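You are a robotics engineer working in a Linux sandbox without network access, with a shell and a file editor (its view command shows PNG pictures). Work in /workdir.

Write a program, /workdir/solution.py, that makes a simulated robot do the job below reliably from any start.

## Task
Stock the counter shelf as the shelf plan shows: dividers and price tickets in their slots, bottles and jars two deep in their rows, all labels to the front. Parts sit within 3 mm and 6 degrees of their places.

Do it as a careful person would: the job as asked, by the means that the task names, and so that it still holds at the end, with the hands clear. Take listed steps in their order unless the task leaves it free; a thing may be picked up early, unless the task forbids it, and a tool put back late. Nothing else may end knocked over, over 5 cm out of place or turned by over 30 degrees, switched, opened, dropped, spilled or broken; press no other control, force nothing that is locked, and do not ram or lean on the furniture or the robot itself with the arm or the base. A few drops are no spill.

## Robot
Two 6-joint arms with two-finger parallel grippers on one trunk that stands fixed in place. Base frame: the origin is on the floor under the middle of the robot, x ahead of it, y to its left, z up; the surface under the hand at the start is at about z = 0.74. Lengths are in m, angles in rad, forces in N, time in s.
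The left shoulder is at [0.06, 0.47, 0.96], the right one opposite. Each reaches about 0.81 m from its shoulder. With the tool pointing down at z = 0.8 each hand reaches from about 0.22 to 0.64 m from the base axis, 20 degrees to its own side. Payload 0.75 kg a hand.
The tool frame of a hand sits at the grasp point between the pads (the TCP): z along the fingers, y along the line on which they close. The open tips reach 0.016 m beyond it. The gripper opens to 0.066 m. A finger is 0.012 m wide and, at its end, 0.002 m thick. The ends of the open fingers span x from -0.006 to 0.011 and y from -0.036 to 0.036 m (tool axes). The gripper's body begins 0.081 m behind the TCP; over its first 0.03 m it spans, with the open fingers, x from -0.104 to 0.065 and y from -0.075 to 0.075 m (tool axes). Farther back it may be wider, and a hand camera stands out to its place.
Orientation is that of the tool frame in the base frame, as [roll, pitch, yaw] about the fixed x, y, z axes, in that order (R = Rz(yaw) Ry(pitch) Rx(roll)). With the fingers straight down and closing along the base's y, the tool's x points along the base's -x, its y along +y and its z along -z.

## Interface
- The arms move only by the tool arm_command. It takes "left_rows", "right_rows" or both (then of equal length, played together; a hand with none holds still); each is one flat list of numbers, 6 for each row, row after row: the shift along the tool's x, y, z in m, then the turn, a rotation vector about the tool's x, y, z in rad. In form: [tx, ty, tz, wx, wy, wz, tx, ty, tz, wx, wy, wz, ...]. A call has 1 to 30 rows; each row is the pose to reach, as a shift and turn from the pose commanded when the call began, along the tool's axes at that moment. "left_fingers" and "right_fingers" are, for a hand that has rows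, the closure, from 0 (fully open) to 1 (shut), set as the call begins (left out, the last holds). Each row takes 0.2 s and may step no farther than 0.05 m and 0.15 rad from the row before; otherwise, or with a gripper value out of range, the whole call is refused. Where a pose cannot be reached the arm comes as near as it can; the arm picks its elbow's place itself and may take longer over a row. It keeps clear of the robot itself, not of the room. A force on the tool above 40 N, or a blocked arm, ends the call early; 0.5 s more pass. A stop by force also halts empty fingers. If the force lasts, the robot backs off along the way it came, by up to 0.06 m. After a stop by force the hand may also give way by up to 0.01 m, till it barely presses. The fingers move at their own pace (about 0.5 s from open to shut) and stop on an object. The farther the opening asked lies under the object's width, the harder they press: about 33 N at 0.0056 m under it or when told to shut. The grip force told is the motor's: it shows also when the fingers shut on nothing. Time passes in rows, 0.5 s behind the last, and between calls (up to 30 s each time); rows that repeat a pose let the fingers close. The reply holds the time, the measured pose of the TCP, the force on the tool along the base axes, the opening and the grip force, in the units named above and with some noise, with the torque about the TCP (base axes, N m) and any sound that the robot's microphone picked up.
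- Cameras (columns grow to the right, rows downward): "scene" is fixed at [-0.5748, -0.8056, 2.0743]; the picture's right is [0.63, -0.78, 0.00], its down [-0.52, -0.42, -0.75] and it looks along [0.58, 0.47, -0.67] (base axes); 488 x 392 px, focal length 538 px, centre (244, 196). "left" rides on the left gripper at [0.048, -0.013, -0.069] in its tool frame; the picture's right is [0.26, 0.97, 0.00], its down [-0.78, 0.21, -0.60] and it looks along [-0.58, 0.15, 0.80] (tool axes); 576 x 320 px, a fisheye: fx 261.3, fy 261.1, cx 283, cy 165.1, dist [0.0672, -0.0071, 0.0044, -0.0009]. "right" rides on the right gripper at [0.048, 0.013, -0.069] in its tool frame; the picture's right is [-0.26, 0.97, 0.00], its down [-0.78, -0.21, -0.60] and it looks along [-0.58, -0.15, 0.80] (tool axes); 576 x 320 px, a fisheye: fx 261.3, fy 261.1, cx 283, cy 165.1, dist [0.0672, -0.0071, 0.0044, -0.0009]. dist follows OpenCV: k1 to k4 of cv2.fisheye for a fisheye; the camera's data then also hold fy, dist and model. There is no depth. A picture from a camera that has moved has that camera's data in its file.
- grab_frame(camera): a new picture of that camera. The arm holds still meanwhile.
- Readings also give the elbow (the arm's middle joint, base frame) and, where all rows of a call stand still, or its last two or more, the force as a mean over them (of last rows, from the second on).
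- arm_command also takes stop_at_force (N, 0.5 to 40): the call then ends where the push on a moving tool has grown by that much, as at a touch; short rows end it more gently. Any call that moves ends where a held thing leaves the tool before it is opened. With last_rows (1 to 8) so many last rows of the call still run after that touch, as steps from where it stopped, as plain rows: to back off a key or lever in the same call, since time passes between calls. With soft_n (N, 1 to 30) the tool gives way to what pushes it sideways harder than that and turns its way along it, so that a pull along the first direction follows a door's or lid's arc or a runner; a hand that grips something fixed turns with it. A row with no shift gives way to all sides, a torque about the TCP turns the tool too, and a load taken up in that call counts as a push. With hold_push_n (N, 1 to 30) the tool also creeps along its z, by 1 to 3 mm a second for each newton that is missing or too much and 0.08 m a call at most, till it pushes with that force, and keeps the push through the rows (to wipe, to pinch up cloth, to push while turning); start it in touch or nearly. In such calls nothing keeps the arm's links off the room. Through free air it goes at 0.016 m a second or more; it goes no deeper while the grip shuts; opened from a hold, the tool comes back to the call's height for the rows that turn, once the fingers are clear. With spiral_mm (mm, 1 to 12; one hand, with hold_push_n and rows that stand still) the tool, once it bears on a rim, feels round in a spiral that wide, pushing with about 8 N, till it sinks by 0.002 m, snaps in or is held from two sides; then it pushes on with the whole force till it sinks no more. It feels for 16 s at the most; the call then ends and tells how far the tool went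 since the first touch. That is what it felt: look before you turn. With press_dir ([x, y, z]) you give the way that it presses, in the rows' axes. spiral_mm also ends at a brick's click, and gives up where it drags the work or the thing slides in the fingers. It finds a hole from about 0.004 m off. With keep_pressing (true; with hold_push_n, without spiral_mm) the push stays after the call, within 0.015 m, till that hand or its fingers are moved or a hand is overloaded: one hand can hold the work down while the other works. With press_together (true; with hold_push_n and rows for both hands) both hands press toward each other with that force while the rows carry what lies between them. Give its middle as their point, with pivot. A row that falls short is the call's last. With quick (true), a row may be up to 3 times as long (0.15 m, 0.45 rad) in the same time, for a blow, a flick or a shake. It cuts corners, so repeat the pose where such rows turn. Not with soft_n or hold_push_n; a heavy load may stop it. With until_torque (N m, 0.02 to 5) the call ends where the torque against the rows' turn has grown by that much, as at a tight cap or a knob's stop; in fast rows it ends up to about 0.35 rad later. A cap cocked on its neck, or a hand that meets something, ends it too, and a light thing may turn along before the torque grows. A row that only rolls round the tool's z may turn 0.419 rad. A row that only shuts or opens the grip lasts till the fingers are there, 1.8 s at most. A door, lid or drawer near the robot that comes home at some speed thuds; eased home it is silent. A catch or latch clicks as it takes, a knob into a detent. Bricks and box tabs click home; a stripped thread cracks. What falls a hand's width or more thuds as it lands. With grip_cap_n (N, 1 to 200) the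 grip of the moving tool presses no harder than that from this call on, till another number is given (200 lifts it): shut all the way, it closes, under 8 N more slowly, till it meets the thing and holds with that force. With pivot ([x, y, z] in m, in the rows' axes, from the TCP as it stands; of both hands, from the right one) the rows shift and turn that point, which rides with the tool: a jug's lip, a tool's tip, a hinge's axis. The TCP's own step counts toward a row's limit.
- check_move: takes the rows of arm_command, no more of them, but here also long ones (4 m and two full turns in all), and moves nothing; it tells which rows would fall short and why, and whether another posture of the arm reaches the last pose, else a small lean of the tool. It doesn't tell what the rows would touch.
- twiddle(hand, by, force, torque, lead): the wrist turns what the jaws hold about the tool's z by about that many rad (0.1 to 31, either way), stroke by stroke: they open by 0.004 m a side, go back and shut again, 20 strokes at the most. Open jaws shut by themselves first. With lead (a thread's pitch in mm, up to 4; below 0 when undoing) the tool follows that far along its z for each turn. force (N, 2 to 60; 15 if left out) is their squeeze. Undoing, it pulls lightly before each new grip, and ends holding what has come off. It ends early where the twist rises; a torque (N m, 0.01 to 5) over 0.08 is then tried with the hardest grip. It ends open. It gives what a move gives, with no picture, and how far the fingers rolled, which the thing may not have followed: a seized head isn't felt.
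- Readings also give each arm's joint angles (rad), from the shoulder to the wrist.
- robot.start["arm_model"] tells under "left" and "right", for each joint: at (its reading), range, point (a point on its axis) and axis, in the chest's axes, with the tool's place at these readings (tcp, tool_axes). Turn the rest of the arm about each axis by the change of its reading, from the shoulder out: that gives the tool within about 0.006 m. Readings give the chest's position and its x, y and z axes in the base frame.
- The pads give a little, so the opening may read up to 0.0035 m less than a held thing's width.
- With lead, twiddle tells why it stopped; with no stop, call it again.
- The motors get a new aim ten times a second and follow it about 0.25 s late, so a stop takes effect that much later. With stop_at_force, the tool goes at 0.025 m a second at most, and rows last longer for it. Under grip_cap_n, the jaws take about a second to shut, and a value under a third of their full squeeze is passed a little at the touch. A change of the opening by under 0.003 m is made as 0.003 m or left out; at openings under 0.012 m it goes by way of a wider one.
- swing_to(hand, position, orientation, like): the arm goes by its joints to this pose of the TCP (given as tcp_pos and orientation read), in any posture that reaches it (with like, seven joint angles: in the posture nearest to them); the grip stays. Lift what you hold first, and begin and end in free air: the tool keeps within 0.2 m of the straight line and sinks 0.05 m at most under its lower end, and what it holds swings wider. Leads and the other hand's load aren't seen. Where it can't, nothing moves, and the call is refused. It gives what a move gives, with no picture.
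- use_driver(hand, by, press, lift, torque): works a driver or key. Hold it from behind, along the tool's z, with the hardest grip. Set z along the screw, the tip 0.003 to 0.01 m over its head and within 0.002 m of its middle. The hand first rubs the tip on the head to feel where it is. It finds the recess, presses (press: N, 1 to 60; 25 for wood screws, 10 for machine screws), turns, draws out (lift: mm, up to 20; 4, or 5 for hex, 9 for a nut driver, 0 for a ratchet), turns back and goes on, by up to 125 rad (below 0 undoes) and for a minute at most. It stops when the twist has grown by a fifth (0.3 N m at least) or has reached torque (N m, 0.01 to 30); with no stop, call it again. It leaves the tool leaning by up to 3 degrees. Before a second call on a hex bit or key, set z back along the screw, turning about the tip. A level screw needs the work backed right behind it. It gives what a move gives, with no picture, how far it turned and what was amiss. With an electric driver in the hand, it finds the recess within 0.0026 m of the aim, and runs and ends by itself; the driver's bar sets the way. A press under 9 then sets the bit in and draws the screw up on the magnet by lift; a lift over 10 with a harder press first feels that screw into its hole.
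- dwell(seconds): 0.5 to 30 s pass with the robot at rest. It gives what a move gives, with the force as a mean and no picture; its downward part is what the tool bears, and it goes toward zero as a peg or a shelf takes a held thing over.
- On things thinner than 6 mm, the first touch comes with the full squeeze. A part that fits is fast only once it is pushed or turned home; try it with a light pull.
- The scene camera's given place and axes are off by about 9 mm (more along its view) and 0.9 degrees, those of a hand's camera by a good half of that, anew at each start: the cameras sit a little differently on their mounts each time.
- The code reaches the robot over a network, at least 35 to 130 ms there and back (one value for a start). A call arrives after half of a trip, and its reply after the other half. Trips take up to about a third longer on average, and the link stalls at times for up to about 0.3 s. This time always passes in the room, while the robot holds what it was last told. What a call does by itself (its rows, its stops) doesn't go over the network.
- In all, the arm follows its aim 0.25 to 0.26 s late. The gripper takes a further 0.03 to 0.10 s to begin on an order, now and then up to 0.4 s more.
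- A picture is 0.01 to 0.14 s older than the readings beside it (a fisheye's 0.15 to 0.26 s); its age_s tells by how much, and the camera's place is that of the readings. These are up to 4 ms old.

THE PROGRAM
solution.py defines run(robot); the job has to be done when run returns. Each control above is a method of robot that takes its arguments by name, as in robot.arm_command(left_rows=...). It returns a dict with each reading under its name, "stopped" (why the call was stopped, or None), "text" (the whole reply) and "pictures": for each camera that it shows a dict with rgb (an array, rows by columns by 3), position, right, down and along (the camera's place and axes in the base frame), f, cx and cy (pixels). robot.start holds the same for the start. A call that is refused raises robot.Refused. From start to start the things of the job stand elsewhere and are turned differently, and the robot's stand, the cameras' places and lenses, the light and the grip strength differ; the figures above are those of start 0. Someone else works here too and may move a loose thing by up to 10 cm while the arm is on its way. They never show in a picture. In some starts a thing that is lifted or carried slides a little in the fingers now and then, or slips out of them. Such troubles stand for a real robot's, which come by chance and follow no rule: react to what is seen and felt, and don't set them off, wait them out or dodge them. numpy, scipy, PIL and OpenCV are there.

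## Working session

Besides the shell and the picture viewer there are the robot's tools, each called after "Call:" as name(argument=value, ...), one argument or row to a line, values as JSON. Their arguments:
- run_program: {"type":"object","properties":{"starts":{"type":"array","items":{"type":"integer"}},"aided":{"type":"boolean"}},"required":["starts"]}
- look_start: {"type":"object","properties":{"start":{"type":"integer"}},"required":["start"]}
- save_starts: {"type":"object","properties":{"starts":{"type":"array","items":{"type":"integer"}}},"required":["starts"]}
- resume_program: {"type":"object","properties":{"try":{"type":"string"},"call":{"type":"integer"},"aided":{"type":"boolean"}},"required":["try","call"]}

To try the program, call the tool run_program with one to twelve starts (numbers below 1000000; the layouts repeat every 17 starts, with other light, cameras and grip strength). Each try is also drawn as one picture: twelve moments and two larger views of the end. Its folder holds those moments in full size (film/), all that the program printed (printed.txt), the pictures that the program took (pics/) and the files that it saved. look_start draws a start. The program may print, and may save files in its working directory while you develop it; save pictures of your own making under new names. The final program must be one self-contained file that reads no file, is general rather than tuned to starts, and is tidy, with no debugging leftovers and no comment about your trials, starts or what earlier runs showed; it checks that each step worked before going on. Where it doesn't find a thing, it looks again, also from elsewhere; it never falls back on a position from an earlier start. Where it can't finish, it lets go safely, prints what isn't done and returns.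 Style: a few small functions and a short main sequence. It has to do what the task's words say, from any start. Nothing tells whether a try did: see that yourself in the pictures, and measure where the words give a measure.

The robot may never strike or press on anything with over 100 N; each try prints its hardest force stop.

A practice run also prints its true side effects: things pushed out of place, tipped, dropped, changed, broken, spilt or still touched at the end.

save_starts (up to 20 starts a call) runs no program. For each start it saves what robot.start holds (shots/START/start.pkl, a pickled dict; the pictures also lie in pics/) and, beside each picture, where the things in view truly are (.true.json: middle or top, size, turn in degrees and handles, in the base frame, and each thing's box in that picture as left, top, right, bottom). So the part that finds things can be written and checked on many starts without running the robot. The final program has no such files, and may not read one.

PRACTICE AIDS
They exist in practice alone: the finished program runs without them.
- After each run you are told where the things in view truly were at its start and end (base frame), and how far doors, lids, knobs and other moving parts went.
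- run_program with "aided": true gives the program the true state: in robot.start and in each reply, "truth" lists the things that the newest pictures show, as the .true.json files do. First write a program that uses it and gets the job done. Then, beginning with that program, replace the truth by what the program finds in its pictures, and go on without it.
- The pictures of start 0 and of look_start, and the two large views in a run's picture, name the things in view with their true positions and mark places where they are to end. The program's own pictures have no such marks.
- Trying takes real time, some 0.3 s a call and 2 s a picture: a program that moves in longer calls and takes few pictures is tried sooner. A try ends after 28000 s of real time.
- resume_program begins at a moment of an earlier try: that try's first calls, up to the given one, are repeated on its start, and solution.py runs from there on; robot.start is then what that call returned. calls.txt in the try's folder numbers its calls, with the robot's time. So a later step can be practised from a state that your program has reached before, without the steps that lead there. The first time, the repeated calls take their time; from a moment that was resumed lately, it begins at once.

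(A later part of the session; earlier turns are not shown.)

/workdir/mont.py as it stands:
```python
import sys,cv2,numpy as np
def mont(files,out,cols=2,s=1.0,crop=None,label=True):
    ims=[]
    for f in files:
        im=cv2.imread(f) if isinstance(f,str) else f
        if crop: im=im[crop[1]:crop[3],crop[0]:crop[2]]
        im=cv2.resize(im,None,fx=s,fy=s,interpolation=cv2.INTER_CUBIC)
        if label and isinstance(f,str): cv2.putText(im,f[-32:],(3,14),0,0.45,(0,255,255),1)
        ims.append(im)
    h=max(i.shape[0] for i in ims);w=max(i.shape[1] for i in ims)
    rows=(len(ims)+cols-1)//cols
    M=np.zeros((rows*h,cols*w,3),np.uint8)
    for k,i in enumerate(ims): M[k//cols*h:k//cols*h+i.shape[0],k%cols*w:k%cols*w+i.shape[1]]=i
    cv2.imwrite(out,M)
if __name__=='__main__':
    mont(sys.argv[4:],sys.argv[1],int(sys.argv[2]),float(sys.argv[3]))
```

```bash
cd /workdir && cat src/e_things.py src/f_containers.py; cut -c1-160 src/f_aLabels.py | head -50; cat dev/rec.py dev/common.py dev/full.py build.py
```

```text
# ---------------------------------------------------------------- the goods

class Thing:
    """One of the goods. T is the pose of the middle of its top; its print faces its own -y."""
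    STANDING, HELD = (.005, .005, .0007, .01, .004, .1), (.004, .0005, .004, .005, .08, .005)

    def __init__(self, T, name=None):
        self.T, self.name, self.target = T, name, None
        self.stocked = self.lost = self.label_read = False
        self.failures = self.moves = 0

    def __str__(self):
        return ' '.join(filter(None, (self.name, type(self).__name__.lower())))

    def marks(self, T=None):
        """Points on it that a look should take in."""
        return np.vstack([skin(solid) for solid in self.solids(T)])[::2]

    def identify(self, views, solids):
        """Name the thing by its colours, and tell whether they fit its kind."""
        return True

    def visible_edges(self, view, T, solids):
        edges = self.edges(apply(inv(T), view.T[:3, 3]))
        return edges[view.shows(apply(T, edges[:, :3]), solids)]

    def ways(self, place):
        """The poses in which it sits rightly in a place."""
        return [place]

    def off(self, place):
        """How far it is from sitting in a place, as a share of what is allowed."""
        twists = between(np.array(self.ways(place)), self.T)
        return np.maximum(np.linalg.norm(twists[:, :3], axis=1) / .003, np.linalg.norm(twists[:, 3:], axis=1) / np.radians(6)).min()

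    def moved(self, frame, twist):
        return nudge(frame, twist) @ inv(frame) @ self.T

    def search(self, views, solids, frame, twists):
        """The twist, among these that move it along the frame's axes, with which its edges show most strongly."""
        score = 0
        for view in views:
            edges = self.visible_edges(view, self.T, solids)
            uv, normal = edge_normals(view, edges, inv(self.T) @ view.T)
            J = jacobian(lambda x: (view.project(edges[:, :3], inv(self.moved(frame, x)) @ view.T) * normal).sum(1), np.zeros(6))[1]
            steps, slope = edge_slopes(view, edges, uv, normal, 40)
            slope = np.sqrt(slope.clip(0, 25)) * view.sees(uv[:, None] + steps[:, None] * normal[:, None])
            at = np.rint((twists @ J.T - steps[0]) * 2).astype(int).clip(0, len(steps) - 1)
            score = score + slope[np.arange(len(edges)), at].sum(1)
        return twists[np.argmax(score)]

    def track(self, views, solids, frame, spread, x=np.zeros(6), reaches=(4, 3, 2, 2)):
        """Fit the pose to the edges in the views, by a twist x along the frame's axes. Gives it and the share of edges that agree."""
        for reach in reaches:
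            T, found, count = self.moved(frame, x), [], 0
            for view in views:
                edges = self.visible_edges(view, T, solids)
                uv, normal, strength = find_edges(view, edges, inv(T) @ view.T, reach)
                good = (strength > 2.5) & view.sees(uv)
                found.append((view, edges[good, :3], uv[good], normal[good]))
                count += len(edges)
            x, _, r = solve(lambda x: np.concatenate([((view.project(P, inv(self.moved(frame, x)) @ view.T) - uv) * normal).sum(1)
                                                      for view, P, uv, normal in found]) * 3 / reach, spread, x)
        return self.moved(frame, x), (abs(r) < 1.8).sum() / max(count, 20)


class Plate(Thing):
    """A flat part: LENGTH along its x, THICK along its y."""
    LIFT, WEIGHT, MAY_TILT, PLAY = .04, .5, True, 0

    def solids(self, T=None):
        x, y, T = self.LENGTH / 2, self.THICK / 2, self.T if T is None else T
        return [block((cut - x, -y, -self.HEIGHT), (x - cut, y, cut - self.ROUND / 2), T) for cut in {0, self.ROUND / 2}]

    @classmethod
    def grasps(cls):
        """Tool poses with the pads on the two faces, just under the top, and a cost for each."""
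        heading, tilt, roll, shift = lattice((0, np.pi), np.radians(np.arange(0, 76, 5)), (0, np.pi), cls.SHIFTS).T
        R = aim(heading, tilt, roll)
        return pose(np.outer(shift * np.cos(heading), X) - .013 * Z - R @ PAD, R), .2 * abs(tilt - .4) + .5 * abs(shift) / cls.LENGTH

    def off(self, place):
        """How far it is from sitting in a slot, as a share of what is allowed; the slot itself guides it sideways and lengthwise."""
        twist = min(between(np.array(self.ways(place)), self.T), key=np.linalg.norm)
        return abs(twist / (.008, .008, .004, .2, .1, .1)).max()

    def outline(self):
        """Corners (x, 0, z), clockwise as seen from the front."""
        arc = np.linspace(0, np.pi / 2, 4 if self.ROUND else 1)
        right = np.c_[self.LENGTH / 2 - self.ROUND * (1 - np.sin(arc)), 0 * arc, -self.ROUND * (1 - np.cos(arc))]
        right = np.vstack([right, (self.LENGTH / 2, 0, -self.HEIGHT)])
        return np.vstack([right[::-1] * (-1, 1, 1), right])

    def edges(self, eye):
        """Seen from the side, the outline of the face; seen from above, both edges of the top and the ends."""
        corners, out, frontal = self.outline(), [], abs(eye[1]) > .55 * np.linalg.norm(eye)
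        ahead = np.roll(corners, -1, 0)
        normals = np.cross(unit(ahead - corners), Y)
        facing = ((eye - corners) * normals).sum(1) > 0
        for k, (a, b, normal) in enumerate(zip(corners, ahead, normals)):
            count = int(np.linalg.norm(b - a) / .004) + 1
            for side in (1, -1):
                shift, face_shows = Y * side * self.THICK / 2, side * eye[1] > self.THICK / 2
                if face_shows and frontal:
                    out.append(edge(a + shift, b + shift, count, -normal, self.face_step(normal, side)))
                elif face_shows and facing[k]:
                    out.append(edge(a + shift, b + shift, count, -side * Y, LIGHTER if normal[2] > .7 else ANY))
                elif (face_shows or facing[k]) and not frontal:
                    out.append(edge(a + shift, b + shift, count, -normal if face_shows else -side * Y))
            if facing[k] != facing[k - 1] and not frontal:
                out.append(edge(a - Y * self.THICK / 4, a + Y * self.THICK / 4, 3, -normal - normals[k - 1]))
        return np.vstack(out)

    @classmethod
    def candidates(cls, view, middle, span, z):
        """Poses, best first, at which the view shows a pale strip like this part's top edge."""
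        size, gap, length = int(span * 2000), int(cls.THICK * 1000) + 1, int((cls.LENGTH - cls.ROUND) * 1000)
        red, _, blue, free = cv2.split(view.from_above(middle, span, z))
        layers = cv2.merge([np.log(blue + 10) - .6 * np.log(red + 10), np.float32(blue > .8 * red), free])
        found = []
        for yaw in np.arange(-90, 90, 1.5):
            M = cv2.getRotationMatrix2D((size / 2, size / 2), yaw, 1)
            shade, pale, free = cv2.split(cv2.blur(cv2.warpAffine(layers, M, (size, size)), (5, 3)))
            ridge = np.minimum(shade - np.roll(shade, gap, 0), shade - np.roll(shade, -gap, 0)).clip(-.05, .15) / .15
            ridge *= pale * cv2.erode(free, np.ones((2 * gap + 1, 1)))
            beyond = cv2.blur(ridge, (14, 1)).clip(0)
            score = cv2.blur(ridge, (length, 1)) - .3 * (np.roll(beyond, length // 2 + 14, 1) + np.roll(beyond, -length // 2 - 14, 1))
            for v, u in np.argwhere((score > .4) & (score == cv2.dilate(score, np.ones((15, 31))))):
                xy = cv2.invertAffineTransform(M) @ (u, v, 1) / 1000 + middle[:2] - span
                found.append((score[v, u], upright(*xy, z, np.radians(yaw))))
        out = []
        for _, T in sorted(found, key=lambda f: -f[0]):
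            if all((abs(between(other, T)[:2]) > (.8 * cls.LENGTH, .012)).any() for other in out):
                out.append(T)
        return out

    def colours(self, views, solids, depths):
        """Logarithms of the colours that show on the top edge (depth 0) or on the faces, against each view's brightness."""
        out = [np.zeros((1, 3))]
        for view in views:
            eye = apply(inv(self.T), view.T[:3, 3])
            points = apply(self.T, lattice(np.linspace(-.44, .44, 25) * self.LENGTH, [any(depths) * np.sign(eye[1]) * self.THICK / 2], -np.array(depths)))
            if abs(eye[1]) > .1 * eye[2] or not any(depths):
                out.append(np.log(sample(view.rgb, view.project(points[view.shows(points, solids)])) + 10) - np.log(view.brightness))
        return np.vstack(out)


class Divider(Plate):
    LENGTH, THICK, HEIGHT, ROUND, STORED, SHELVED = .124, .004, .064, .014, .810, .820
    COUNT, ALIKE, SOUGHT_AT, SPREAD = 4, 4, (-.05, .32, .8), (.08, .08, 0)
    GRIPPED, OPENING, SUNK, DIP, INSET, SHIFTS = .003, .024, .014, .09, .0038, (0, -.015, -.03, -.042)
    SEEN_FROM = (-.3, -.4, 1), (-.6, .5, 1), (-.8, -.6, 1), (0, 0, 1), (-1, 0, 1)

    def places(self):
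        return [upright(.0898, y, self.SHELVED) for y in DIVIDER_SLOTS]

    @staticmethod
    def face_step(normal, side):
        return DARKER

    def ways(self, place):
        return [place, place @ upright(0, 0, 0, np.pi)]

    def identify(self, views, solids):
        top, face = (np.median(self.colours(views, solids, depths), 0) for depths in ([0], (.007, .012, .02)))
        return top[2] > top[0] - .05 and face.mean() + .1 < top.mean() < .35 and face.mean() < -.12 and face[2] > face[0] - .4


class Ticket(Plate):
    LENGTH, THICK, HEIGHT, ROUND, STORED, SHELVED = .060, .005, .048, 0, .796, .818
    COUNT, ALIKE, SOUGHT_AT, SPREAD = 4, 1, (-.09, 0, .79), (.04, .18, 0)
    GRIPPED, OPENING, SUNK, DIP, INSET, SHIFTS = .004, .018, .012, .13, .006, (.01, 0, -.01, -.02)
    SEEN_FROM = (-.8, -.1, 1), (-1, .1, .6), (-.4, 0, 1), (-.8, -.6, 1), (-.8, .6, 1)
    # The logarithms of red to green and of green to blue in each header, against the white top edge.
    HEADERS = {'coriander': (-.04, -.05), 'tandoori': (.55, .1), 'herb': (-.17, .21), 'cheese': (.18, .46)}

    def places(self):
        return [upright(.0098, TICKET_SLOTS[self.name], self.SHELVED, -np.pi / 2)]

    @staticmethod
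    def face_step(normal, side):
        return (0, -.3, -.7) if normal[2] > .7 and side < 0 else ANY

    def edges(self, eye):
        header = edge((-.027, -.0025, -.017), (.027, -.0025, -.017), 10, -Z, (0, .3, .7))
        return np.vstack([super().edges(eye)] + [header] * int(eye[1] < -.4 * eye[2]))

    def identify(self, views, solids):
        self.T = self.T @ upright(0, 0, 0, np.pi * (self.T[0, 1] < 0))
        top, header = np.median(self.colours(views, solids, [0]), 0), self.colours(views, solids, (.005, .009, .013))
        header = np.median(header[header.min(1) <= np.median(header.min(1))], 0) - top
        self.name = min(self.HEADERS, key=lambda name: np.linalg.norm(np.diff(header) + self.HEADERS[name]))
        self.dev = header, top  # DEV
        return top.mean() > .1 and top[2] > top[0] - .22 and header.min() < -.6
TURNS = 72
LANES = {'coriander': (.08, .16), 'tandoori': (0,), 'herb': (-.08,), 'cheese': (-.16,)}
ROWS = .125, .055


def rim(radius, z, angles, inward, colour):
    """Edge rows along a level circle. Inward is given as (outward from the axis, up)."""
    out = np.c_[np.cos(angles), np.sin(angles), 0 * angles]
    return np.c_[out * radius + Z * z, np.cross(Z, out), out * inward[0] + Z * inward[1], np.tile(colour, (len(angles), 1))]


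def flanks(eye, radius, top, bottom, count, colour):
    """Edge rows along the two sides of an upright cylinder's outline."""
    angles = np.arctan2(eye[1], eye[0]) + np.arccos(min(radius / np.hypot(*eye[:2]), 1)) * np.array([1, -1])
    return [edge(radius * out + Z * top, radius * out + Z * bottom, count, -out, colour) for out in turn(2, angles) @ X]


class Container(Thing):
    """A bottle or a jar, with a coloured cap."""
    STANDING, LIFT, MAY_TILT, PLAY = (.005, .005, .0007, .001, .001, 1e-4), .065, False, .003

    def places(self):
        return [upright(x, y, self.SHELVED, -np.pi / 2) for x in ROWS for y in LANES[self.name]]

    def solids(self, T=None):
        return [column(radius, low, high, self.T if T is None else T) for radius, low, high in self.PROFILE]

    @classmethod
    def grasps(cls):
        """Tool poses with the pads on the cap, by tilt and roll and then by heading, and a cost for each tilt and roll."""
        tilt, roll = lattice(np.radians(np.arange(0, 91, 10)), (0, np.pi)).T
        R = aim(np.arange(TURNS) * 2 * np.pi / TURNS, tilt[:, None], roll[:, None])
        return pose(-.011 * Z - R @ PAD, R), .1 * abs(tilt - .7)

    def cap_edges(self, eye):
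        toward, half = np.arctan2(eye[1], eye[0]), np.arccos(min(self.CAP / np.hypot(*eye[:2]), 1))
        angles = np.linspace(-np.pi, np.pi, int(self.CAP * 1600), endpoint=False)
        near = abs(angles) < half
        out = [rim(self.CAP - .0003, -.0003, toward + angles[~near if eye[2] > 0 else near], (-1, -.1), self.TINT)]
        if half:
            out += [rim(self.CAP, -self.SKIRT, toward + angles[abs(angles) < half - .3], (0, 1), self.TINT),
                    *flanks(eye, self.CAP, -.003, .003 - self.SKIRT, 5, self.TINT)]
        return out

    def edges(self, eye):
        out = self.cap_edges(eye)
        top, bottom = self.LABEL
        if np.hypot(*eye[:2]) > self.RADIUS + .4 * (eye[2] - top):
            out += [*flanks(eye, self.RADIUS + .0002, top - .002, bottom - .006, 12, (0, 0, 0)),
                    rim(self.RADIUS, top, np.arctan2(eye[1], eye[0]) + np.linspace(-1, 1, 15), (0, -1), (0, .3, .7))]
        return np.vstack(out)

    def unwrap(self, view, heights, solids):
        """The colours all round the body, degree by degree from behind, and how well each of them shows."""
        out = turn(2, np.radians(np.arange(360) + .5)) @ Y
        points = apply(self.T, out * self.RADIUS + Z * heights[:, None, None])
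        to_eye = view.T[:3, 3] - points
        facing = (unit(to_eye) * (out @ self.T[:3, :3].T)).sum(-1).clip(.15) - .15
        return sample(view.rgb, view.project(points)) + 8, facing / np.linalg.norm(to_eye, axis=-1) * view.shows(points, solids)

    def ink(self, view, solids):
        """How much darker than the paper the label is, in eight rows, and how well each place shows."""
        rgb, weight = self.unwrap(view, np.linspace(*self.LABEL, 36)[2:-2], solids)
        light = np.float32(np.log(rgb @ (.25, .25, .5)))
        paper = cv2.blur(cv2.dilate(light * (weight > 0), np.ones((17, 9))), (9, 5))
        dark = np.sqrt((paper - light).clip(.04, .9)).reshape(8, 4, 360).mean(1)
        return gaussian_filter1d(dark, 1, mode='wrap'), weight.reshape(8, 4, 360).min(1)

    def read_label(self, views, solids=()):
        """The turn about its axis by which the label's print stands off this pose, and how well the print matches."""
        pattern = np.array([[SHADES.index(c) for c in row] for row in LABELS[self.name]], float)
        pattern = gaussian_filter1d(pattern.repeat(3, 1), 1.2, mode='wrap')
        patterns = np.array([np.roll(pattern, shift, 1) for shift in range(-180, 180)])
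        score, total = np.zeros(360), 1e-9
        for view in views:
            ink, weight = self.ink(view, solids)
            a, b = (x - (x * weight).sum(-1, keepdims=True) / (weight.sum(-1, keepdims=True) + 1e-9) for x in (patterns, ink))
            match = (a * b * weight).sum((1, 2)) / np.sqrt((a * a * weight).sum((1, 2)) * (b * b * weight).sum() + 1e-9)
            score, total = score + match * weight.sum() * min((weight > 0).sum() / 500, 1), total + weight.sum()
        return np.radians(score.argmax() - 180), score.max() / total

    @classmethod
    def candidates(cls, view, middle, span, z):
        """Poses, best first, at which the view shows a disc like this kind's cap."""
        image, radius = view.from_above(middle, span, z), cls.CAP * 1000
        free = image[..., 3].copy()
        tint = cls.tinted(image[..., :3] + 8) * free
        reach = np.hypot(*np.indices((81, 81)) - 40)
        disc, ring = np.float32(reach < radius - 1), np.float32(abs(reach - radius - 3) < 2)
        inside = cv2.filter2D(tint, -1, disc / disc.sum())
        covered = inside / (cv2.filter2D(free, -1, disc / disc.sum()) + 1e-3)
        score = covered - .5 * cv2.filter2D(tint, -1, ring / ring.sum())
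        out = []
        peaks = np.argwhere((score == cv2.dilate(score, np.ones((21, 21)))) & (score > .62) & (covered > .9) & (inside > .5))
        for v, u in sorted(peaks, key=lambda peak: -score[tuple(peak)]):
            T = upright(*middle[:2] - span + (u / 1000, v / 1000), z)
            if all(np.linalg.norm(T - other) > 2 * cls.RADIUS - .01 for other in out):
                out.append(T)
        return out


class Jar(Container):
    RADIUS, HEIGHT, CAP, SKIRT, STORED, SHELVED, TINT = .027, .088, .026, .021, .832, .858, (-.4, -.3, .7)
    PROFILE, LABEL = [(RADIUS, -HEIGHT, 0)], (-.039, -.070)
    COUNT, ALIKE, SOUGHT_AT, SPREAD = 6, 6, (.03, -.36, .82), (.12, .08, 0)
    GRIPPED, OPENING, WEIGHT = .051, OPEN, 2.3
    SEEN_FROM = (-.5, .3, 1), (-.4, -.6, 1), (-1, 0, 1), (0, 0, 1), (0, .7, 1)
    # The logarithms of red to green and of green to blue in each dip.
    HUES = {'tandoori': (1, .35), 'herb': (-.45, 1), 'cheese': (.35, 1)}

    def identify(self, views, solids):
        heights = np.r_[np.arange(-.038, -.026, .002), np.arange(-.079, -.072, .002)]
        rgb, weight = (np.concatenate(part) for part in zip(*(self.unwrap(view, heights, solids) for view in views)))
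        hue = -np.diff(np.log(rgb))
        hue = (hue * (weight * (hue ** 2).sum(-1) * (rgb.argmin(-1) == 2))[..., None]).sum((0, 1))
        self.name = max(self.HUES, key=lambda name: hue @ unit(np.array(self.HUES[name])))
        return True

    @staticmethod
    def tinted(rgb):
        return rgb[..., 2] > 1.8 * rgb[..., :2].max(-1)


class Bottle(Container):
    RADIUS, HEIGHT, CAP, SKIRT, STORED, SHELVED, TINT = .0235, .196, .0148, .022, .940, .966, (.7, -.4, -.3)
    PROFILE, LABEL = [(RADIUS, -HEIGHT, -.055), (.019, -.055, -.035), (CAP, -.035, 0)], (-.113, -.166)
    COUNT, ALIKE, SOUGHT_AT, SPREAD = 4, 4, (.2, .31, .92), (.09, .08, 0)
    GRIPPED, OPENING, WEIGHT = .028, .048, 3.2
    SEEN_FROM = (-.6, -.3, 1), (-1, .4, .8), (-.7, -.7, .7), (-.2, 0, 1), (-1, 0, .5)

    def identify(self, views, solids):
        self.name = 'coriander'
        return True

    @staticmethod
    def tinted(rgb):
        return (rgb[..., 0] > 2 * rgb[..., 1:].max(-1)) & (rgb[..., 0] > 90)


SHADES = ' .:-+*#@'
# The print all round each label, from behind to behind in steps of 3 degrees.
LABELS = {
    'coriander': [
        '                                              .:---:::::----::::::----::..              .............                   ',
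        '                                                .......::................               ..::::::::::::::.               ',
        '                        ......     ......      ..::::::::.:::::::::::...     ...::::..  ...          ..                 ',
        '                        .........:+#@@@##+:    .::::::::::::::---:::::::..   .-+*###*-:..........                       ',
        '                               ..-*#@@@@#*:.        ..::::::::::::.        .:--+*####+-..   ...........                 ',
        '                           ......:-**##**-.         ..:::::::::::::......  .:-+**#***-:..   .........::..               ',
        '                        .......    .-++++-..     ..-+**##############*+-:.....:-*#*+-:...............::::               ',
        '                        ..........:-***-:.......:-*#@@@@@@@@@@@@@@@@#*-:........ ....   ..::::::::....:::               '],
    'tandoori': [
        '                          .                      .--:.:-+-::-::-:++::.                   ::---++++-. ...:..             ',
        '                        ......                   .:--++------::-----+-.                 .:-++-----:. ...:....           ',
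        '               .:--:   .....::...   :+***:  .....   ... .......:..  .......    .--:     ...:::.     .:-::.....          ',
        '               .---:.  ..::...:..  .-*@@#:  :+-+++***+++--*+-++*++-.++*#+*+: .-*#*-.   ....::..  ...:-:::......   .     ',
        '               .:--:.  ..:.....    -#@@#*:  .--++++++-------------:.+-+*--: ..:::....  ...::--:.....::..:....  .....    ',
        '               .::::   ........    .:-:. ..          .:.        .:...     ....-*##*-:...:::---:....::::::..... ......   ',
        '                      ..........    .---...........:+#@@*+-:-*###*-..   .....:*@@@#*-::::::--:::::.::::::..........     ',
        '                    .... .. ..:... .-**+:....::::::+@@@@@@@##@@@#-::......::::::+###+:::-----:::------::...........     '],
    'herb': [
        '      .             ..     ...                   .--:.::++:.:::::-+::.                  .:---------.....:. .    ....    ',
        '                        ..:::::.                 .:---+-+---+:-+-++++-.                 .:-++---+++:    .. . ........   ',
        '     .:--+-            ....:.               .-.:----:---::---.  :--::-----:.   .-++:    .....:.    ..::::.............  ',
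        '     :--+*+            ... ....    .-*##*:  -#-+#+*-:+*+*+*++-  ++:*+*+**+*:  .+@@#-.   ...... ...  .::..  ...........  ',
        '    .:::-+-           ........     :*@@@#-  -*-+*+*-:+*++-+-++..++:++++*+..   :#@#-    ....:--::....:::..  :::......:.. ',
        '...  .:::::           ......:::.  .-*#@@*:.... ..........:-+-:..:--++:.:......:*###*-.....:::-::.  ..:.... :::..     ...',
        '....                  .... .:::...  .:*#*-...      :+**##@@@###*##@@*:  ......-*#@#*-:..:..::::::...::::.. .........    ',
        '.......             ..:...  .:::..   .-**+:...::..:+#@###+:+*****###*-..::::::.......::::::--:.::::-:::...     ..::::...'],
    'cheese': [
        '                        .. ....                  .--:::-*+::-::::++--:              ....:::-::-+--:..                   ',
        '            ....  ...  .::::..:.                  :--++++----::+-++---.                 .:-++---++-:.                   ',
        '      ---+**##@#+#@@#- .:::.:..      .:-:.. .:::..:::-:-::::::::. .::::::-:.    ....    ..  ...     .                   ',
        '      --+++*####*#@##-.:::....      .-#@#+..-+-+++***+-*+-+*++*-..+*+*****+-.  .-++*-. ......                           ',
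        '      -::---****-+###-.::..:.:..  .:-*@@#+-:-+--+--++--+-:-+++*:..++++*+*-.. .:-+***-    ...:::.                        ',
        '      . .:::--++:+#**:.::....::::..-**##+:....:.     ......::::.  ...         :+*++-:    ..:::::.  ..                   ',
        '        .     ...:::..::::::::::....-+**#+:.      .:+*##***#@@@@#+:..         :-++:..    .....:::. .:.                  ',
        '      .........:..:------::::::::...-+++-:...:::::+*####**+-+*@@#+-::..........-*-.       .....:::.::.                  '],
}


import pickle, traceback, time
np.set_printoptions(precision=4, suppress=True, linewidth=200)
LOG = []
NOTES = []


class Recorder:
    def __init__(self, robot):
        self.robot, self.start, self.Refused = robot, robot.start, robot.Refused
        self.keep('start', {}, robot.start)

    def keep(self, name, args, reply):
        r = dict(reply)
        r['pictures'] = {k: {a: b for a, b in p.items() if a != 'rgb'} for k, p in (reply.get('pictures') or {}).items()}
        LOG.append((name, args, r))

    def __getattr__(self, name):
        def call(**args):
            try:
                reply = getattr(self.robot, name)(**args)
            except self.robot.Refused as e:
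                LOG.append((name, args, {'refused': str(e)}))
                raise
            self.keep(name, dict(args), reply)
            return reply
        return call


def note(tag, **what):
    NOTES.append(dict(what, tag=tag, call=len(LOG) - 1))


def arm_state(a, first=True):
    if first:
        return dict(arm_state(a, False), partner=arm_state(a.other, False))
    return {k: np.copy(v) if isinstance(v, np.ndarray) else v for k, v in vars(a).items() if k in ('name', 'base', 'offset', 'mount', 'q', 'opening', 'command', 'heading', 'bias', 'target', 'hold')}


def recorded(main):
    def run(robot):
        try:
            main(Recorder(robot))
        except Exception:
            t = traceback.format_exc(); note("crash", text=t); print(t.strip().split("\n")[-1][:150])
        finally:
            pickle.dump((LOG, NOTES), open('log.pkl', 'wb'))
    return run



rad = np.radians
SCENE = []


def mm(x):
    return ' '.join('%.1f' % (v * 1e3) for v in np.ravel(x))


def tw(x):
    return mm(x[:3]) + '/' + ' '.join('%.1f' % v for v in np.degrees(x[3:]))


def things_state():
    return [(type(t).__name__, t.name, t.T.copy()) for s in SCENE for t in s.things]


def hook(owner, name):
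    def wrap_it(new):
        old = getattr(owner, name) if not isinstance(owner, dict) else owner[name]
        f = lambda *a, **k: new(old, *a, **k)
        owner.__setitem__(name, f) if isinstance(owner, dict) else setattr(owner, name, f)
    return wrap_it


@hook(Scene, '__init__')
def _(old, self, robot):
    old(self, robot); SCENE[:] = [self]


@hook(Arm, 'look')
def _(old, self):
    import sys
    v = old(self); v.call = len(LOG) - 1
    names, f = [], sys._getframe()
    while f:
        if f.f_code.co_name not in ('_', '<lambda>', 'look_again', '<listcomp>'): names.append(f.f_code.co_name)
        f = f.f_back
    note('look', why=names[0], arm=arm_state(self), things=things_state())
    return v


@hook(Scene, 'prepare')
def _(old, self):
    old(self)
    for a in self.arms: note('cal', arm=arm_state(a))


@hook(Scene, 'sort_out')
def _(old, self, kind, views, count, middle, z):
    t = time.process_time(); out = old(self, kind, views, count, middle, z)
    note('sort', kind=kind.__name__, views=[v.call for v in views], count=count, things=things_state(), found=[(t.name, t.T.copy()) for t in out], cpu=time.process_time() - t)
    return out


def say(*a):
    note('say', text=' '.join(map(str, a)))


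@hook(globals(), 'refine')
def _(old, scene, thing, views, frame=None):
    import sys
    h = scene.holder(thing); T0 = thing.T.copy(); why = sys._getframe(2).f_code.co_name
    rec = dict(why=why, kind=type(thing).__name__, name=thing.name, index=scene.things.index(thing), before=T0, views=[v.call for v in views], frame=frame,
               holder=h and arm_state(h), things=things_state())
    try:
        old(scene, thing, views, frame)
    finally:
        note('refine', after=thing.T.copy(), share=SHARE[0], **rec)


SHARE = [0]


@hook(Thing, 'track')
def _(old, *a, **k):
    out = old(*a, **k); SHARE[0] = out[1]; return out


@hook(Container, 'read_label')
def _(old, self, views, solids=()):
    out = old(self, views, solids); note('label', kind=type(self).__name__, name=self.name, angle=out[0], score=out[1], T=self.T.copy(), views=[v.call for v in views]); return out


@hook(Arm, 'settle')
def _(old, self, target, point, within, tries=5):
    n = len(LOG); old(self, target, point, within, tries)
    note('settle', ok=np.linalg.norm(self.miss(target, point) / within) < 1, calls=len(LOG) - n, miss=self.miss(target, point), arm=arm_state(self), load=self.load and type(self.load).__name__)


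@hook(Arm, 'follow')
def _(old, self, path, *a, **k):
    old(self, path, *a, **k); note('follow', name=self.name, q=self.q, target=self.target, command=self.command, heading=self.heading, bias=self.bias, load=self.load and type(self.load).__name__)


for _name in 'move_plate', 'move_container':
    @hook(globals(), _name)
    def _(old, scene, thing):
        note('move', kind=type(thing).__name__, name=thing.name, T=thing.T.copy())
        ok = False
        try:
            ok = old(scene, thing); return ok
        finally:
            place = min(thing.places(), key=thing.off)
            note('moved', kind=type(thing).__name__, name=thing.name, T=thing.T.copy(), stocked=bool(ok), off=min(between(np.array(thing.ways(place)), thing.T), key=np.linalg.norm))


def report(trouble):
    note('say', text='TROUBLE %s @%s' % (trouble, '>'.join(f.name for f in traceback.extract_tb(trouble.__traceback__) if f.name not in ('_', '<lambda>', 'stock'))))
    print(len(LOG) - 1, str(trouble)[4:70])


@hook(globals(), 'slide_in')
def _(old, arm, slot):
    n = len(LOG); ok = old(arm, slot); say('slide', arm.name[0], ok, len(LOG) - n); return ok


@hook(globals(), 'pick')
def _(old, scene, arm, thing, grasp):
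    T = thing.T @ grasp
    say('pick', arm.name[0], 'tilt %.0f heading %.0f' % (np.degrees(np.arccos(-T[2, 2])), np.degrees(np.arctan2(T[1, 2], T[0, 2]))), 'cam', 'under' if T[2, 0] < 0 else 'over')
    old(scene, arm, thing, grasp)
_run = run


@recorded
def run(robot):
    try:
        _run(robot)
    finally:
        print(' '.join(n['kind'][0] + '-+'[int(n['stocked'])] for n in NOTES if n['tag'] == 'moved'))
        robot.grab_frame(camera='scene')
"""build.py [dev files...]: lib.py = src/*; solution.py = src/* (+ dev files)"""
import sys,glob
src=''.join(open(f).read() for f in sorted(glob.glob('/workdir/src/*.py')))
open('/workdir/lib.py','w').write(src)
if sys.argv[1:]==['final']: open('/workdir/solution.py','w').write(src)
elif sys.argv[1:]: open('/workdir/solution.py','w').write(src+'\n'+'\n'.join(open('/workdir/'+f).read() for f in sys.argv[1:]))
```

```bash
cd /workdir && cat tmp/fake2.py; cat tmp/ed.py; cat tmp/x1.py; ls runs | tail -30
```

```text
"whole flow on the kinematic fake, with perception stubbed"
from fake import *
def refine(scene,thing,views,frame=None): pass
lib.refine=refine;lib.read_label=lambda sc,t,v:setattr(t,'label_read',True)
def send2(self,commands,opening=None):
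    send(self,commands,opening)
    if opening==0: self.opening=CUR[0].GRIPPED
    if self.load and isinstance(self.load,Container) and self.load.T[2,3]-self.load.HEIGHT<FLOOR-1e-4 and on_shelf(self.load.T):
        self.q=self.q-np.eye(6)[1]*(FLOOR-self.load.T[2,3]+self.load.HEIGHT)/np.hypot(*(self.T[:2,3]-self.shoulder[:2]));self.load.T=self.T@self.hold
Arm.send=send2;CUR=[0];otake=lib.take
def take(scene,arm,thing,grasp): CUR[0]=thing;print(arm.name[0]+('%d'%round(np.degrees(np.arccos(-(thing.T@grasp)[2,2]))/10)+'uo'[int((thing.T@grasp)[2,0]>0)] if isinstance(thing,Container) else ''),end='');otake(scene,arm,thing,grasp)
lib.take=take
orel=lib.release
oslide=lib.slide_in
def slide_in(arm,slot):
    oslide(arm,slot);arm.line(slot@inv(arm.hold));return True
lib.slide_in=slide_in
def report(t): raise t
lib.report=report
Scene.missing=lambda s,k:0
Scene.anchored=lambda s,v:v;Thing.visible_edges=lambda *a:[]
ofollow=Arm.follow;TILT=[0]
def follow(s,path,*a):
    if isinstance(s.load,Container): TILT[0]=max(TILT[0],np.degrees(np.arccos((s.tool(np.array(path))@s.hold)[:,2,2].clip(-1,1))).max())
    ofollow(s,path,*a)
Arm.follow=follow
for L in ([int(a) for a in sys.argv[1:]] or SH):
    sc,th=make(L);sc.things=th;t=time.time();print('L',L,end=': ')
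    try:
        for kind in Divider,Ticket,Bottle,Jar: stock(sc,kind);print(end=' ')
        review(sc);[sc.park(a) for a in sc.arms]
    except Trouble as e:
        import traceback;print(e,[f.name for f in traceback.extract_tb(e.__traceback__)][2:],CUR[0],CUR[0].T[:3,3])
    print(sum(x.stocked for x in th),len(th),'rows',sc.arms[0].robot.n,'%.0fs'%(time.time()-t),'tilt %.0f'%TILT[0],flush=True);TILT[0]=0
def sub(f,a,b,n=1):
    f='/workdir/'+f;s=open(f).read(); assert a in s,(f,a); open(f,'w').write(s.replace(a,b,n))
def cut(f,start,end,new):
    "replace from start up to (not including) end; end None = end of file"
    f='/workdir/'+f;s=open(f).read();i=s.index(start);j=len(s) if end is None else s.index(end,i+1);open(f,'w').write(s[:i]+new+s[j:])
"first troubles of each run"
import sys;sys.path.insert(0,'/workdir')
from off import *
for d in sorted(glob.glob('/workdir/runs/'+sys.argv[1])):
    r=Run(d);out=[];last=None;kind=''
    for n in r.notes:
        if n['tag']=='move': kind=n['kind'][0]
        if n['tag']=='say' and n['text'].startswith('TROUBLE'):
            a,b=n['text'][8:].split(' @');key=(a[:40],b)
            if key!=last: out.append('%d %s %s @%s'%(n['call'],kind,a.replace('the ','').replace('has stopped: stopped in ','').split(';')[0][:60],'>'.join(b.split('>')[1:4])))
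            last=key
        if n['tag']=='crash': out.append(n['text'][-300:])
    print(d.split('/')[-1],' '.join(n['text'][6:].replace('True','+').replace('False','-').replace(' ','') for n in r.tagged('say') if n['text'].startswith('slide')))
    for x in out[:int(sys.argv[2])]: print('   ',x)
015_start2
015_start3
015_start8
016_start0
017_start0
017_start13
017_start3
017_start8
018_start34
018_start37
018_start38
018_start42
018_start44
018_start47
019_start52
019_start53
019_start55
019_start56
019_start58
019_start59
019_start61
019_start62
019_start63
019_start64
019_start65
019_start67
020_start38
020_start55
020_start58
020_start61
```

```bash
cd /workdir && cat tmp/fake.py; cat off.py; cat tl.py; export OMP_NUM_THREADS=1 OPENBLAS_NUM_THREADS=1; python3 tmp/x1.py '019*' 5
```

```text
"kinematic fake robot: no pictures"
import sys;sys.path.insert(0,'/workdir')
from off import *
import lib,time
SH={0:(433,-27),1:(425,27),2:(428,-123),3:(432,69),4:(478,-123),5:(433,80),7:(477,-76),9:(432,74),10:(531,19),11:(532,31),13:(431,-77),14:(432,-21),16:(438,-75)}
SH.update({6:(426,21),8:(473,-29),12:(485,-21),15:(430,74)});SH=dict(sorted(SH.items()))
_r=Run('011_start2');OV={h:_r.view(_r.tagged('look',h)[-1]) for h in('left','right')}
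class Fake:
    Refused=ValueError
    def __init__(s): s.start=pickle.load(open('/workdir/shots/0/start.pkl','rb'));s.n=0
def send(self,commands,opening=None):
    assert not np.isnan(commands).any()
    self.robot.n+=len(commands);self.command=commands[-1];self.q=self.target
    if opening is not None: self.opening=opening
    if self.load: self.load.T=self.T@self.hold
def swing(self,q): self.q=self.command=self.target=q;self.stopped=False
Arm.send=send;Arm.swing=swing;Arm.look=lambda s:s.T@s.mount
def make(layout):
    sc=Scene(Fake());B=upright(-SH[layout][0]/1e3,-SH[layout][1]/1e3,0)
    for a in sc.arms: a.base=B;a.open_view=OV[a.name];a.swing(a.home())
    th=[]
    for t in truth(layout):
        k=[c for c in(Divider,Ticket,Bottle,Jar) if c.__name__.lower() in t['name']][0]
        T=B@upright(*t['centre'][:2],k.STORED,np.radians(t['yaw']))
        th.append(k(T,None if k is Divider else t['name'].split()[0]))
    J=[t for t in th if isinstance(t,Jar)];g=lambda n:sorted([t for t in J if t.name==n],key=lambda t:t.T[0,3])
    if len(J)==4:
        step=g('cheese')[0].T[:3,3]-g('herb')[0].T[:3,3]
        th+=[Jar(shifted(g('cheese')[0].T,step)@upright(0,0,0,-.8),'tandoori'),Jar(shifted(g('herb')[1].T,step),'cheese')]
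    return sc,th
if __name__=='__main__':
  for L in SH:
    sc,th=make(L);t=time.time()
    for kind in Ticket,Divider,Bottle,Jar:
        middle=np.mean([x.T[:3,3] for x in th if isinstance(x,kind)],0);print(kind.__name__[0],(middle*1e3).round().astype(int)[:2],end=' ')
        for toward in kind.SEEN_FROM:
            arm=sc.nearest(middle+.1*np.array(toward));sc.park(arm.other)
            try:
                T=arm.look_at(middle+lattice(np.linspace(-1,1,5),np.linspace(-1,1,7),[0])*kind.SPREAD,toward,.28,sc.obstacles(arm)+unsurveyed());d=T[:3,3]-middle
                print('%d/%d'%(np.linalg.norm(d)*100,np.degrees(np.arccos(unit(d)@unit(np.array(toward))))),end=' ')
            except Trouble as e: print('X',end=' ')
    print(L,sc.arms[0].robot.n,'%.1fs'%(time.time()-t))
_go=Arm.go
def go(self,goal,solids):
    try: _go(self,goal,solids)
    except Trouble:
        load=self.load and type(self.load)(self.hold)
        print('\n   ',self.target.round(2),goal.round(2),(self.clearance(np.array([self.target,goal]),self.opening,solids,load)*1e3).round(1),end=' ');raise
Arm.go=go
"""offline helpers"""
from lib import *
import pickle,glob,json,os
from mont import mont
np.set_printoptions(precision=4,suppress=True,linewidth=200)
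class NOBODY:
    solids=staticmethod(lambda:[])
class Run:
    def __init__(s,d):
        s.dir=d if d.startswith('/') else '/workdir/runs/'+d;s.log,s.notes=pickle.load(open(s.dir+'/log.pkl','rb'));s.start=s.log[0][2]
        files=sorted([f for f in glob.glob(s.dir+'/pics/*.png') if not os.path.basename(f).startswith('000')],key=lambda f:int(os.path.basename(f).split('_')[0]))
        calls=[i for i,l in enumerate(s.log) if l[0]=='grab_frame'];s.files=dict(zip(calls[::-1],files[::-1]))
    def picture(s,n,name):
        p=dict(s.log[n][2]['pictures'][name]);p['rgb']=cv2.imread(s.files[n])[...,::-1].copy();return p
    def arm(s,state):
        a=Arm(s,state['name']);vars(a).update({k:v for k,v in state.items() if k!='partner'});a.other=s.arm(state['partner']) if 'partner' in state else NOBODY;return a
    def view(s,note,key='arm'):
        a=s.fresh(s.arm(note[key]),note['call']);n=note['call']
        while a.name not in s.log[n][2].get('pictures',{}): n-=1
        v=View(s.picture(n,a.name),a);v.call=n;return v
    def fresh(s,a,n):
        while 'left_tcp_pos' not in s.log[n][2]: n-=1
        for x in a,a.other:
            if x is not NOBODY: x.read(s.log[n][2])
        return a
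    def tagged(s,tag,name=None): return [n for n in s.notes if n['tag']==tag and (name is None or n['arm']['name']==name)]
def bgr(v,s=1,gamma=1):
    im=(255*(v.rgb[...,::-1].clip(0,255)/255)**gamma).astype(np.uint8)
    return cv2.resize(im,None,fx=s,fy=s,interpolation=cv2.INTER_CUBIC) if s!=1 else np.ascontiguousarray(im)
def dots(im,uv,s=1,c=(0,255,0),r=1):
    for u in np.reshape(uv,(-1,2)): cv2.circle(im,tuple(np.int32((u+.5)*s).tolist()),r,c,-1)
    return im
def truth(start):
    T={}
    for f in glob.glob(f'/workdir/shots/{start%17}/pics/*.true.json'):
        for t in json.load(open(f))['things']: T[(t['name'],tuple(t['centre']))]=t
    return list(T.values())
def true_base(r):
    l,rr=[r.arm(r.tagged('cal',h)[-1]['arm']).shoulder for h in('left','right')]
    d=l-rr;yaw=np.arctan2(d[1],d[0])-np.pi/2;m=(l+rr)/2
    return upright(m[0],m[1],0,yaw)@pose((-.06,0,0))
def things(r,start,word):
    B=true_base(r);return [(t,B@upright(*t['centre'],np.radians(t['yaw']))) for t in truth(start) if word in t['name']]
def zoom(v,P,f=900,w=500,h=400,gamma=.7):
    "upright pinhole picture toward P; returns image and a projector"
    e=v.T[:3,3];z=unit(np.array(P)-e);x=np.cross(z,Z) if abs(z[2])<.97 else np.cross(z,X)*-1;x=unit(x);R=np.c_[x,np.cross(z,x),z]
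    g=np.stack(np.meshgrid((np.arange(w)-w/2)/f,(np.arange(h)-h/2)/f),-1);g=np.concatenate([g,np.ones((h,w,1))],-1)@R.T
    uv=v.project(e+g).astype(np.float32);im=cv2.remap(bgr(v,1,gamma),uv,None,cv2.INTER_CUBIC)
    def pr(Q):
        Q=(np.asarray(Q)-e)@R;return Q[...,:2]/Q[...,2:]*f+(w/2,h/2)
    return im,pr
SURVEYS={int(d.split('start')[1]):d for d in sorted(glob.glob('/workdir/runs/00[78]_start*'))}
def sheet(r,notes,out='/workdir/tmp/a.png',cols=4,s=1,crop=None,draw=None):
    ims=[]
    for n in notes:
        v=r.view(n);im=bgr(v,s,.75)
        if draw: draw(im,v,n)
        if crop: im=np.ascontiguousarray(im[crop[1]*s:crop[3]*s,crop[0]*s:crop[2]*s])
        cv2.putText(im,'%d %s'%(n['call'],n['tag']),(3,14),0,.5,(0,255,255),1);ims.append(im)
    mont(ims,out,cols)
def shelf_at(r):
    p=inv(true_base(r))[:2,3]*1e3;return np.array([np.round((p[0]-30)/50)*50+30,np.round((p[1]-25)/50)*50+25])/1e3
def mm(x): return ' '.join('%.1f'%(v*1e3) for v in np.ravel(x))
def tw(x): return mm(x[:3])+'/'+' '.join('%.1f'%v for v in np.degrees(x[3:]))
KINDS={k.__name__:k for k in(Divider,Ticket,Bottle,Jar)}
def truth_at(r,call,kind,T):
    "true pose (top middle, upright assumed) of the thing nearest to T at this call"
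    if not hasattr(r,'shelf'): r.shelf=shelf_at(r)
    L=r.log[call][2].get('truth')
    if not L: return None
    k=KINDS[kind];c=apply(T,(0,0,-k.HEIGHT/2));best=None
    for t in L:
        if kind.lower() in t['name']:
            p=np.array(t['centre'])-(*r.shelf,0)
            if best is None or np.linalg.norm(p-c)<np.linalg.norm(best[0]-c): best=p,t
    return best and (c-best[0],np.degrees(wrap(yaw_of(T)-np.radians(best[1]['yaw']))) if k is not Divider else np.degrees(wrap(2*(yaw_of(T)-np.radians(best[1]['yaw'])))/2),best[1])
def looks(r): return {n['call']:n for n in r.tagged('look')}
def mk(state): return [KINDS[k](T,n) for k,n,T in state]
def overlay(r,n,size=(450,340),which='after',gamma=.7):
    "zoomed pictures of a refine note, with the fitted edges"
    th=mk(n['things']);t=th.pop(n['index']);t.T=n[which];S=UNDERFOOT+[s for o in th for s in o.solids()];out=[];L=looks(r)
    for c in n['views']:
        v=r.view(L[c]);P=apply(t.T,(0,0,-t.HEIGHT/2));d=np.linalg.norm(P-v.T[:3,3])
        im,pr=zoom(v,P,min(size)*d/(max(t.HEIGHT,getattr(t,'LENGTH',0)*.8)+.04),*size,gamma)
        e=t.visible_edges(v,t.T,S)
        if len(e):
            uv,nr,st=find_edges(v,e,inv(t.T)@v.T,2);ok=(st>2.5)&(abs(((uv-v.project(apply(t.T,e[:,:3])))*nr).sum(1))<1.2)
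            dots(im,pr(apply(t.T,e[ok,:3]))-.5,1,(0,255,0),1);dots(im,pr(apply(t.T,e[~ok,:3]))-.5,1,(0,0,255),1)
        cv2.putText(im,'%d %s %s %.2f'%(c,L[c]['arm']['name'][0],n['why'],n['share']),(3,14),0,.5,(0,255,255),1);out.append(im)
    return out
def scene_at(r,call):
    "offline scene as of the last look at or before this call, with the arms as at this call"
    n=[n for n in r.tagged('look') if n['call']<=call][-1];sc=Scene(r);sc.things=mk(n['things'])
    for a in sc.arms:
        st=n['arm'] if n['arm']['name']==a.name else n['arm']['partner'];vars(a).update({k:v for k,v in st.items() if k!='partner'})
        a.open_view=r.view([x for x in r.tagged('look',a.name) if x['why']=='calibrate'][-1])
    for m in r.notes:
        if n['call']<=m['call']<=call and m['tag']=='refine':
            sc.things[m['index']].T=m['after']
    for m in r.tagged('follow'):
        if m['call']<=call:
            a=sc.arms[m['name']=='right'];a.q,a.target,a.command=m['q'],m['target'],m['command']
    return sc
"tl.py run [first last]: timeline"
import sys
from off import *
r=Run(sys.argv[1]);a,b=([int(x) for x in sys.argv[2:4]]+[99999] if sys.argv[2:] else [0,99999])[:2]
for n in r.notes:
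    c=n['call'];t=n['tag']
    if not a<=c<=b: continue
    if t=='move': print('==',c,n['kind'],n['name'],mm(n['T'][:3,3]))
    elif t=='moved': print(' =>',c,n['stocked'],tw(n['off']))
    elif t=='refine':
        tr=truth_at(r,c,n['kind'],n['after'])
        print('  ',c,n['why'][:8],'%.2f'%n['share'],'d',tw(between(n['before'],n['after'])),'| err %s %.1f'%(mm(tr[0]),tr[1]) if tr else '')
    elif t=='label': print('  ',c,'label',n['name'],'%.0f %.2f'%(np.degrees(n['angle']),n['score']))
    elif t=='settle': print('  ',c,'settle',n['arm']['name'][0],n['ok'],n['calls'],mm(n['miss']))
    elif t=='sort': print('  ',c,'sort',n['kind'],len(n['views']),[x and x[:3] for x,_ in n['found']])
    elif t=='say': print('  ',c,'*',n['text'])
    elif t=='crash': print(n['text'][-int(os.environ.get('TB',300)):])
019_start52 l+9 l+13 l+15 r+13 l-13 l+12 l+13 r+9 r+10
019_start53 l+13 r+10 r+12 r+14 r+12 r-10 r-9 r-10 r+11 r+12
    321 T coriander ticket does not go into its slot @insert
    322 T no hand can bring coriander ticket to its slot @plan_plate
    374 T right arm row 6 (right hand): force on tool passed its limit @pick>rise>line
    376 T right arm row 4 (right hand): force on tool passed its limit @insert>carry>go
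    378 T right arm row 4 (right hand): force on tool passed its limit @hand_over>carry>go
019_start55 l+13 r+11 r+9 r+10 r+10 r-11 r+14 r+11 r+13 r+13
    402 B right arm row 30 (right hand): arm was blocked @pick>rise>line
    404 B right arm row 7 (right hand): arm was blocked @set_down>carry>go
    465 B left arm row 7 (left hand): arm was blocked @set_down>lower>touch_down
    501 B no hand can bring coriander bottle to its place @plan_container
    619 J right hand is held up by something @set_down>lower>touch_down
019_start56 l+11 l+11 l+10 l+14 l+9 l+14 r+11 l+9 l+14
019_start58 l+13 r+14 r+12 r+13 r+14 r+14 l+12 r-12 r-13 r-14 r-12
    397 T tandoori ticket does not go into its slot @insert
    422 T right arm does not reach that far @insert>slide_in>line
    423 T no hand can bring tandoori ticket to its slot @plan_plate
    483 B left arm row 4 (left hand): arm was blocked @set_down>carry>go
    632 J tandoori jar is not seen where it should be @set_down>inspect>refine
019_start59 l+10 l+9 r+13 r+10 r+10 l+12 l+10 l+10 r+12 r+11
    294 T coriander ticket does not go into its slot @insert
    295 T no hand can bring coriander ticket to its slot @plan_plate
    384 T right arm row 8 (right hand): force on tool passed its limit @pick>rise>line
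    386 T right arm row 4 (right hand): force on tool passed its limit @hand_over>carry>go
019_start61 l+10 l+15 r+12 r+12 r-12 r+11 r+10 l+11 l+8
    356 T coriander ticket is not seen where it should be @insert>inspect>refine
    390 T left arm does not reach that far @insert>slide_in>line
    508 B left arm row 18 (left hand): arm was blocked @pick>rise>line
    510 B left arm row 5 (left hand): arm was blocked @set_down>carry>go
    539 B coriander bottle is not seen where it should be @look_closely>refine
019_start62 l+8 l+14 r+14 r+13 r+15 l+9 l+10 l+8 r+14 r-14 r-8 r-9 r-11 r-13 r-11 r-9 r-9 r+9 r-10 r+14
    415 T right arm does not reach that far @insert>slide_in>move
    477 T right arm finds no clear way @insert>carry>go
    598 T right arm does not reach that far @insert>slide_in>move
    937 B left arm row 5 (left hand): arm was blocked @set_down>carry>go
    1107 J no hand can bring tandoori jar to its place @plan_container
019_start63 l+9 l+13 r+9 r+13 r+11 l+11 l+9 l+9 r+11 r+13
    300 T coriander ticket does not go into its slot @insert
    301 T no hand can bring coriander ticket to its slot @plan_plate
    360 T right arm row 6 (right hand): force on tool passed its limit @pick>rise>line
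    362 T right arm row 4 (right hand): force on tool passed its limit @hand_over>carry>go
    382 B right arm row 4 (right hand): force on tool passed its limit @look_closely>park>go
019_start64 l+10 l+13 r+10 r+11 r+13 l+13 l+11 r+12 r-14 r+12 r-10 r-10 r-9 r+11
    378 T herb ticket does not go into its slot @insert
    425 T right arm does not reach that far @insert>release>line
    428 T left arm has stopped: out of reach @survey>park>go
    497 B left arm has stopped: out of reach @look_closely>park>go
    500 B left arm has stopped: out of reach @survey>park>go
019_start65 l+13 l+12 r+13 r-10 r+13 r+14 r+13 l+9 r+9
019_start67 l+12 l+13 r+10 r+12 r+12 r+13 r+12 l+9 l+9 l-11 l+11
    364 T coriander ticket does not go into its slot @insert
    383 T left arm does not reach that far @insert>release>line
    386 T left arm finds no clear way @survey>park>go
    409 B left arm finds no clear way @pick>take>go
    410 B left arm finds no clear way @survey>park>go
```

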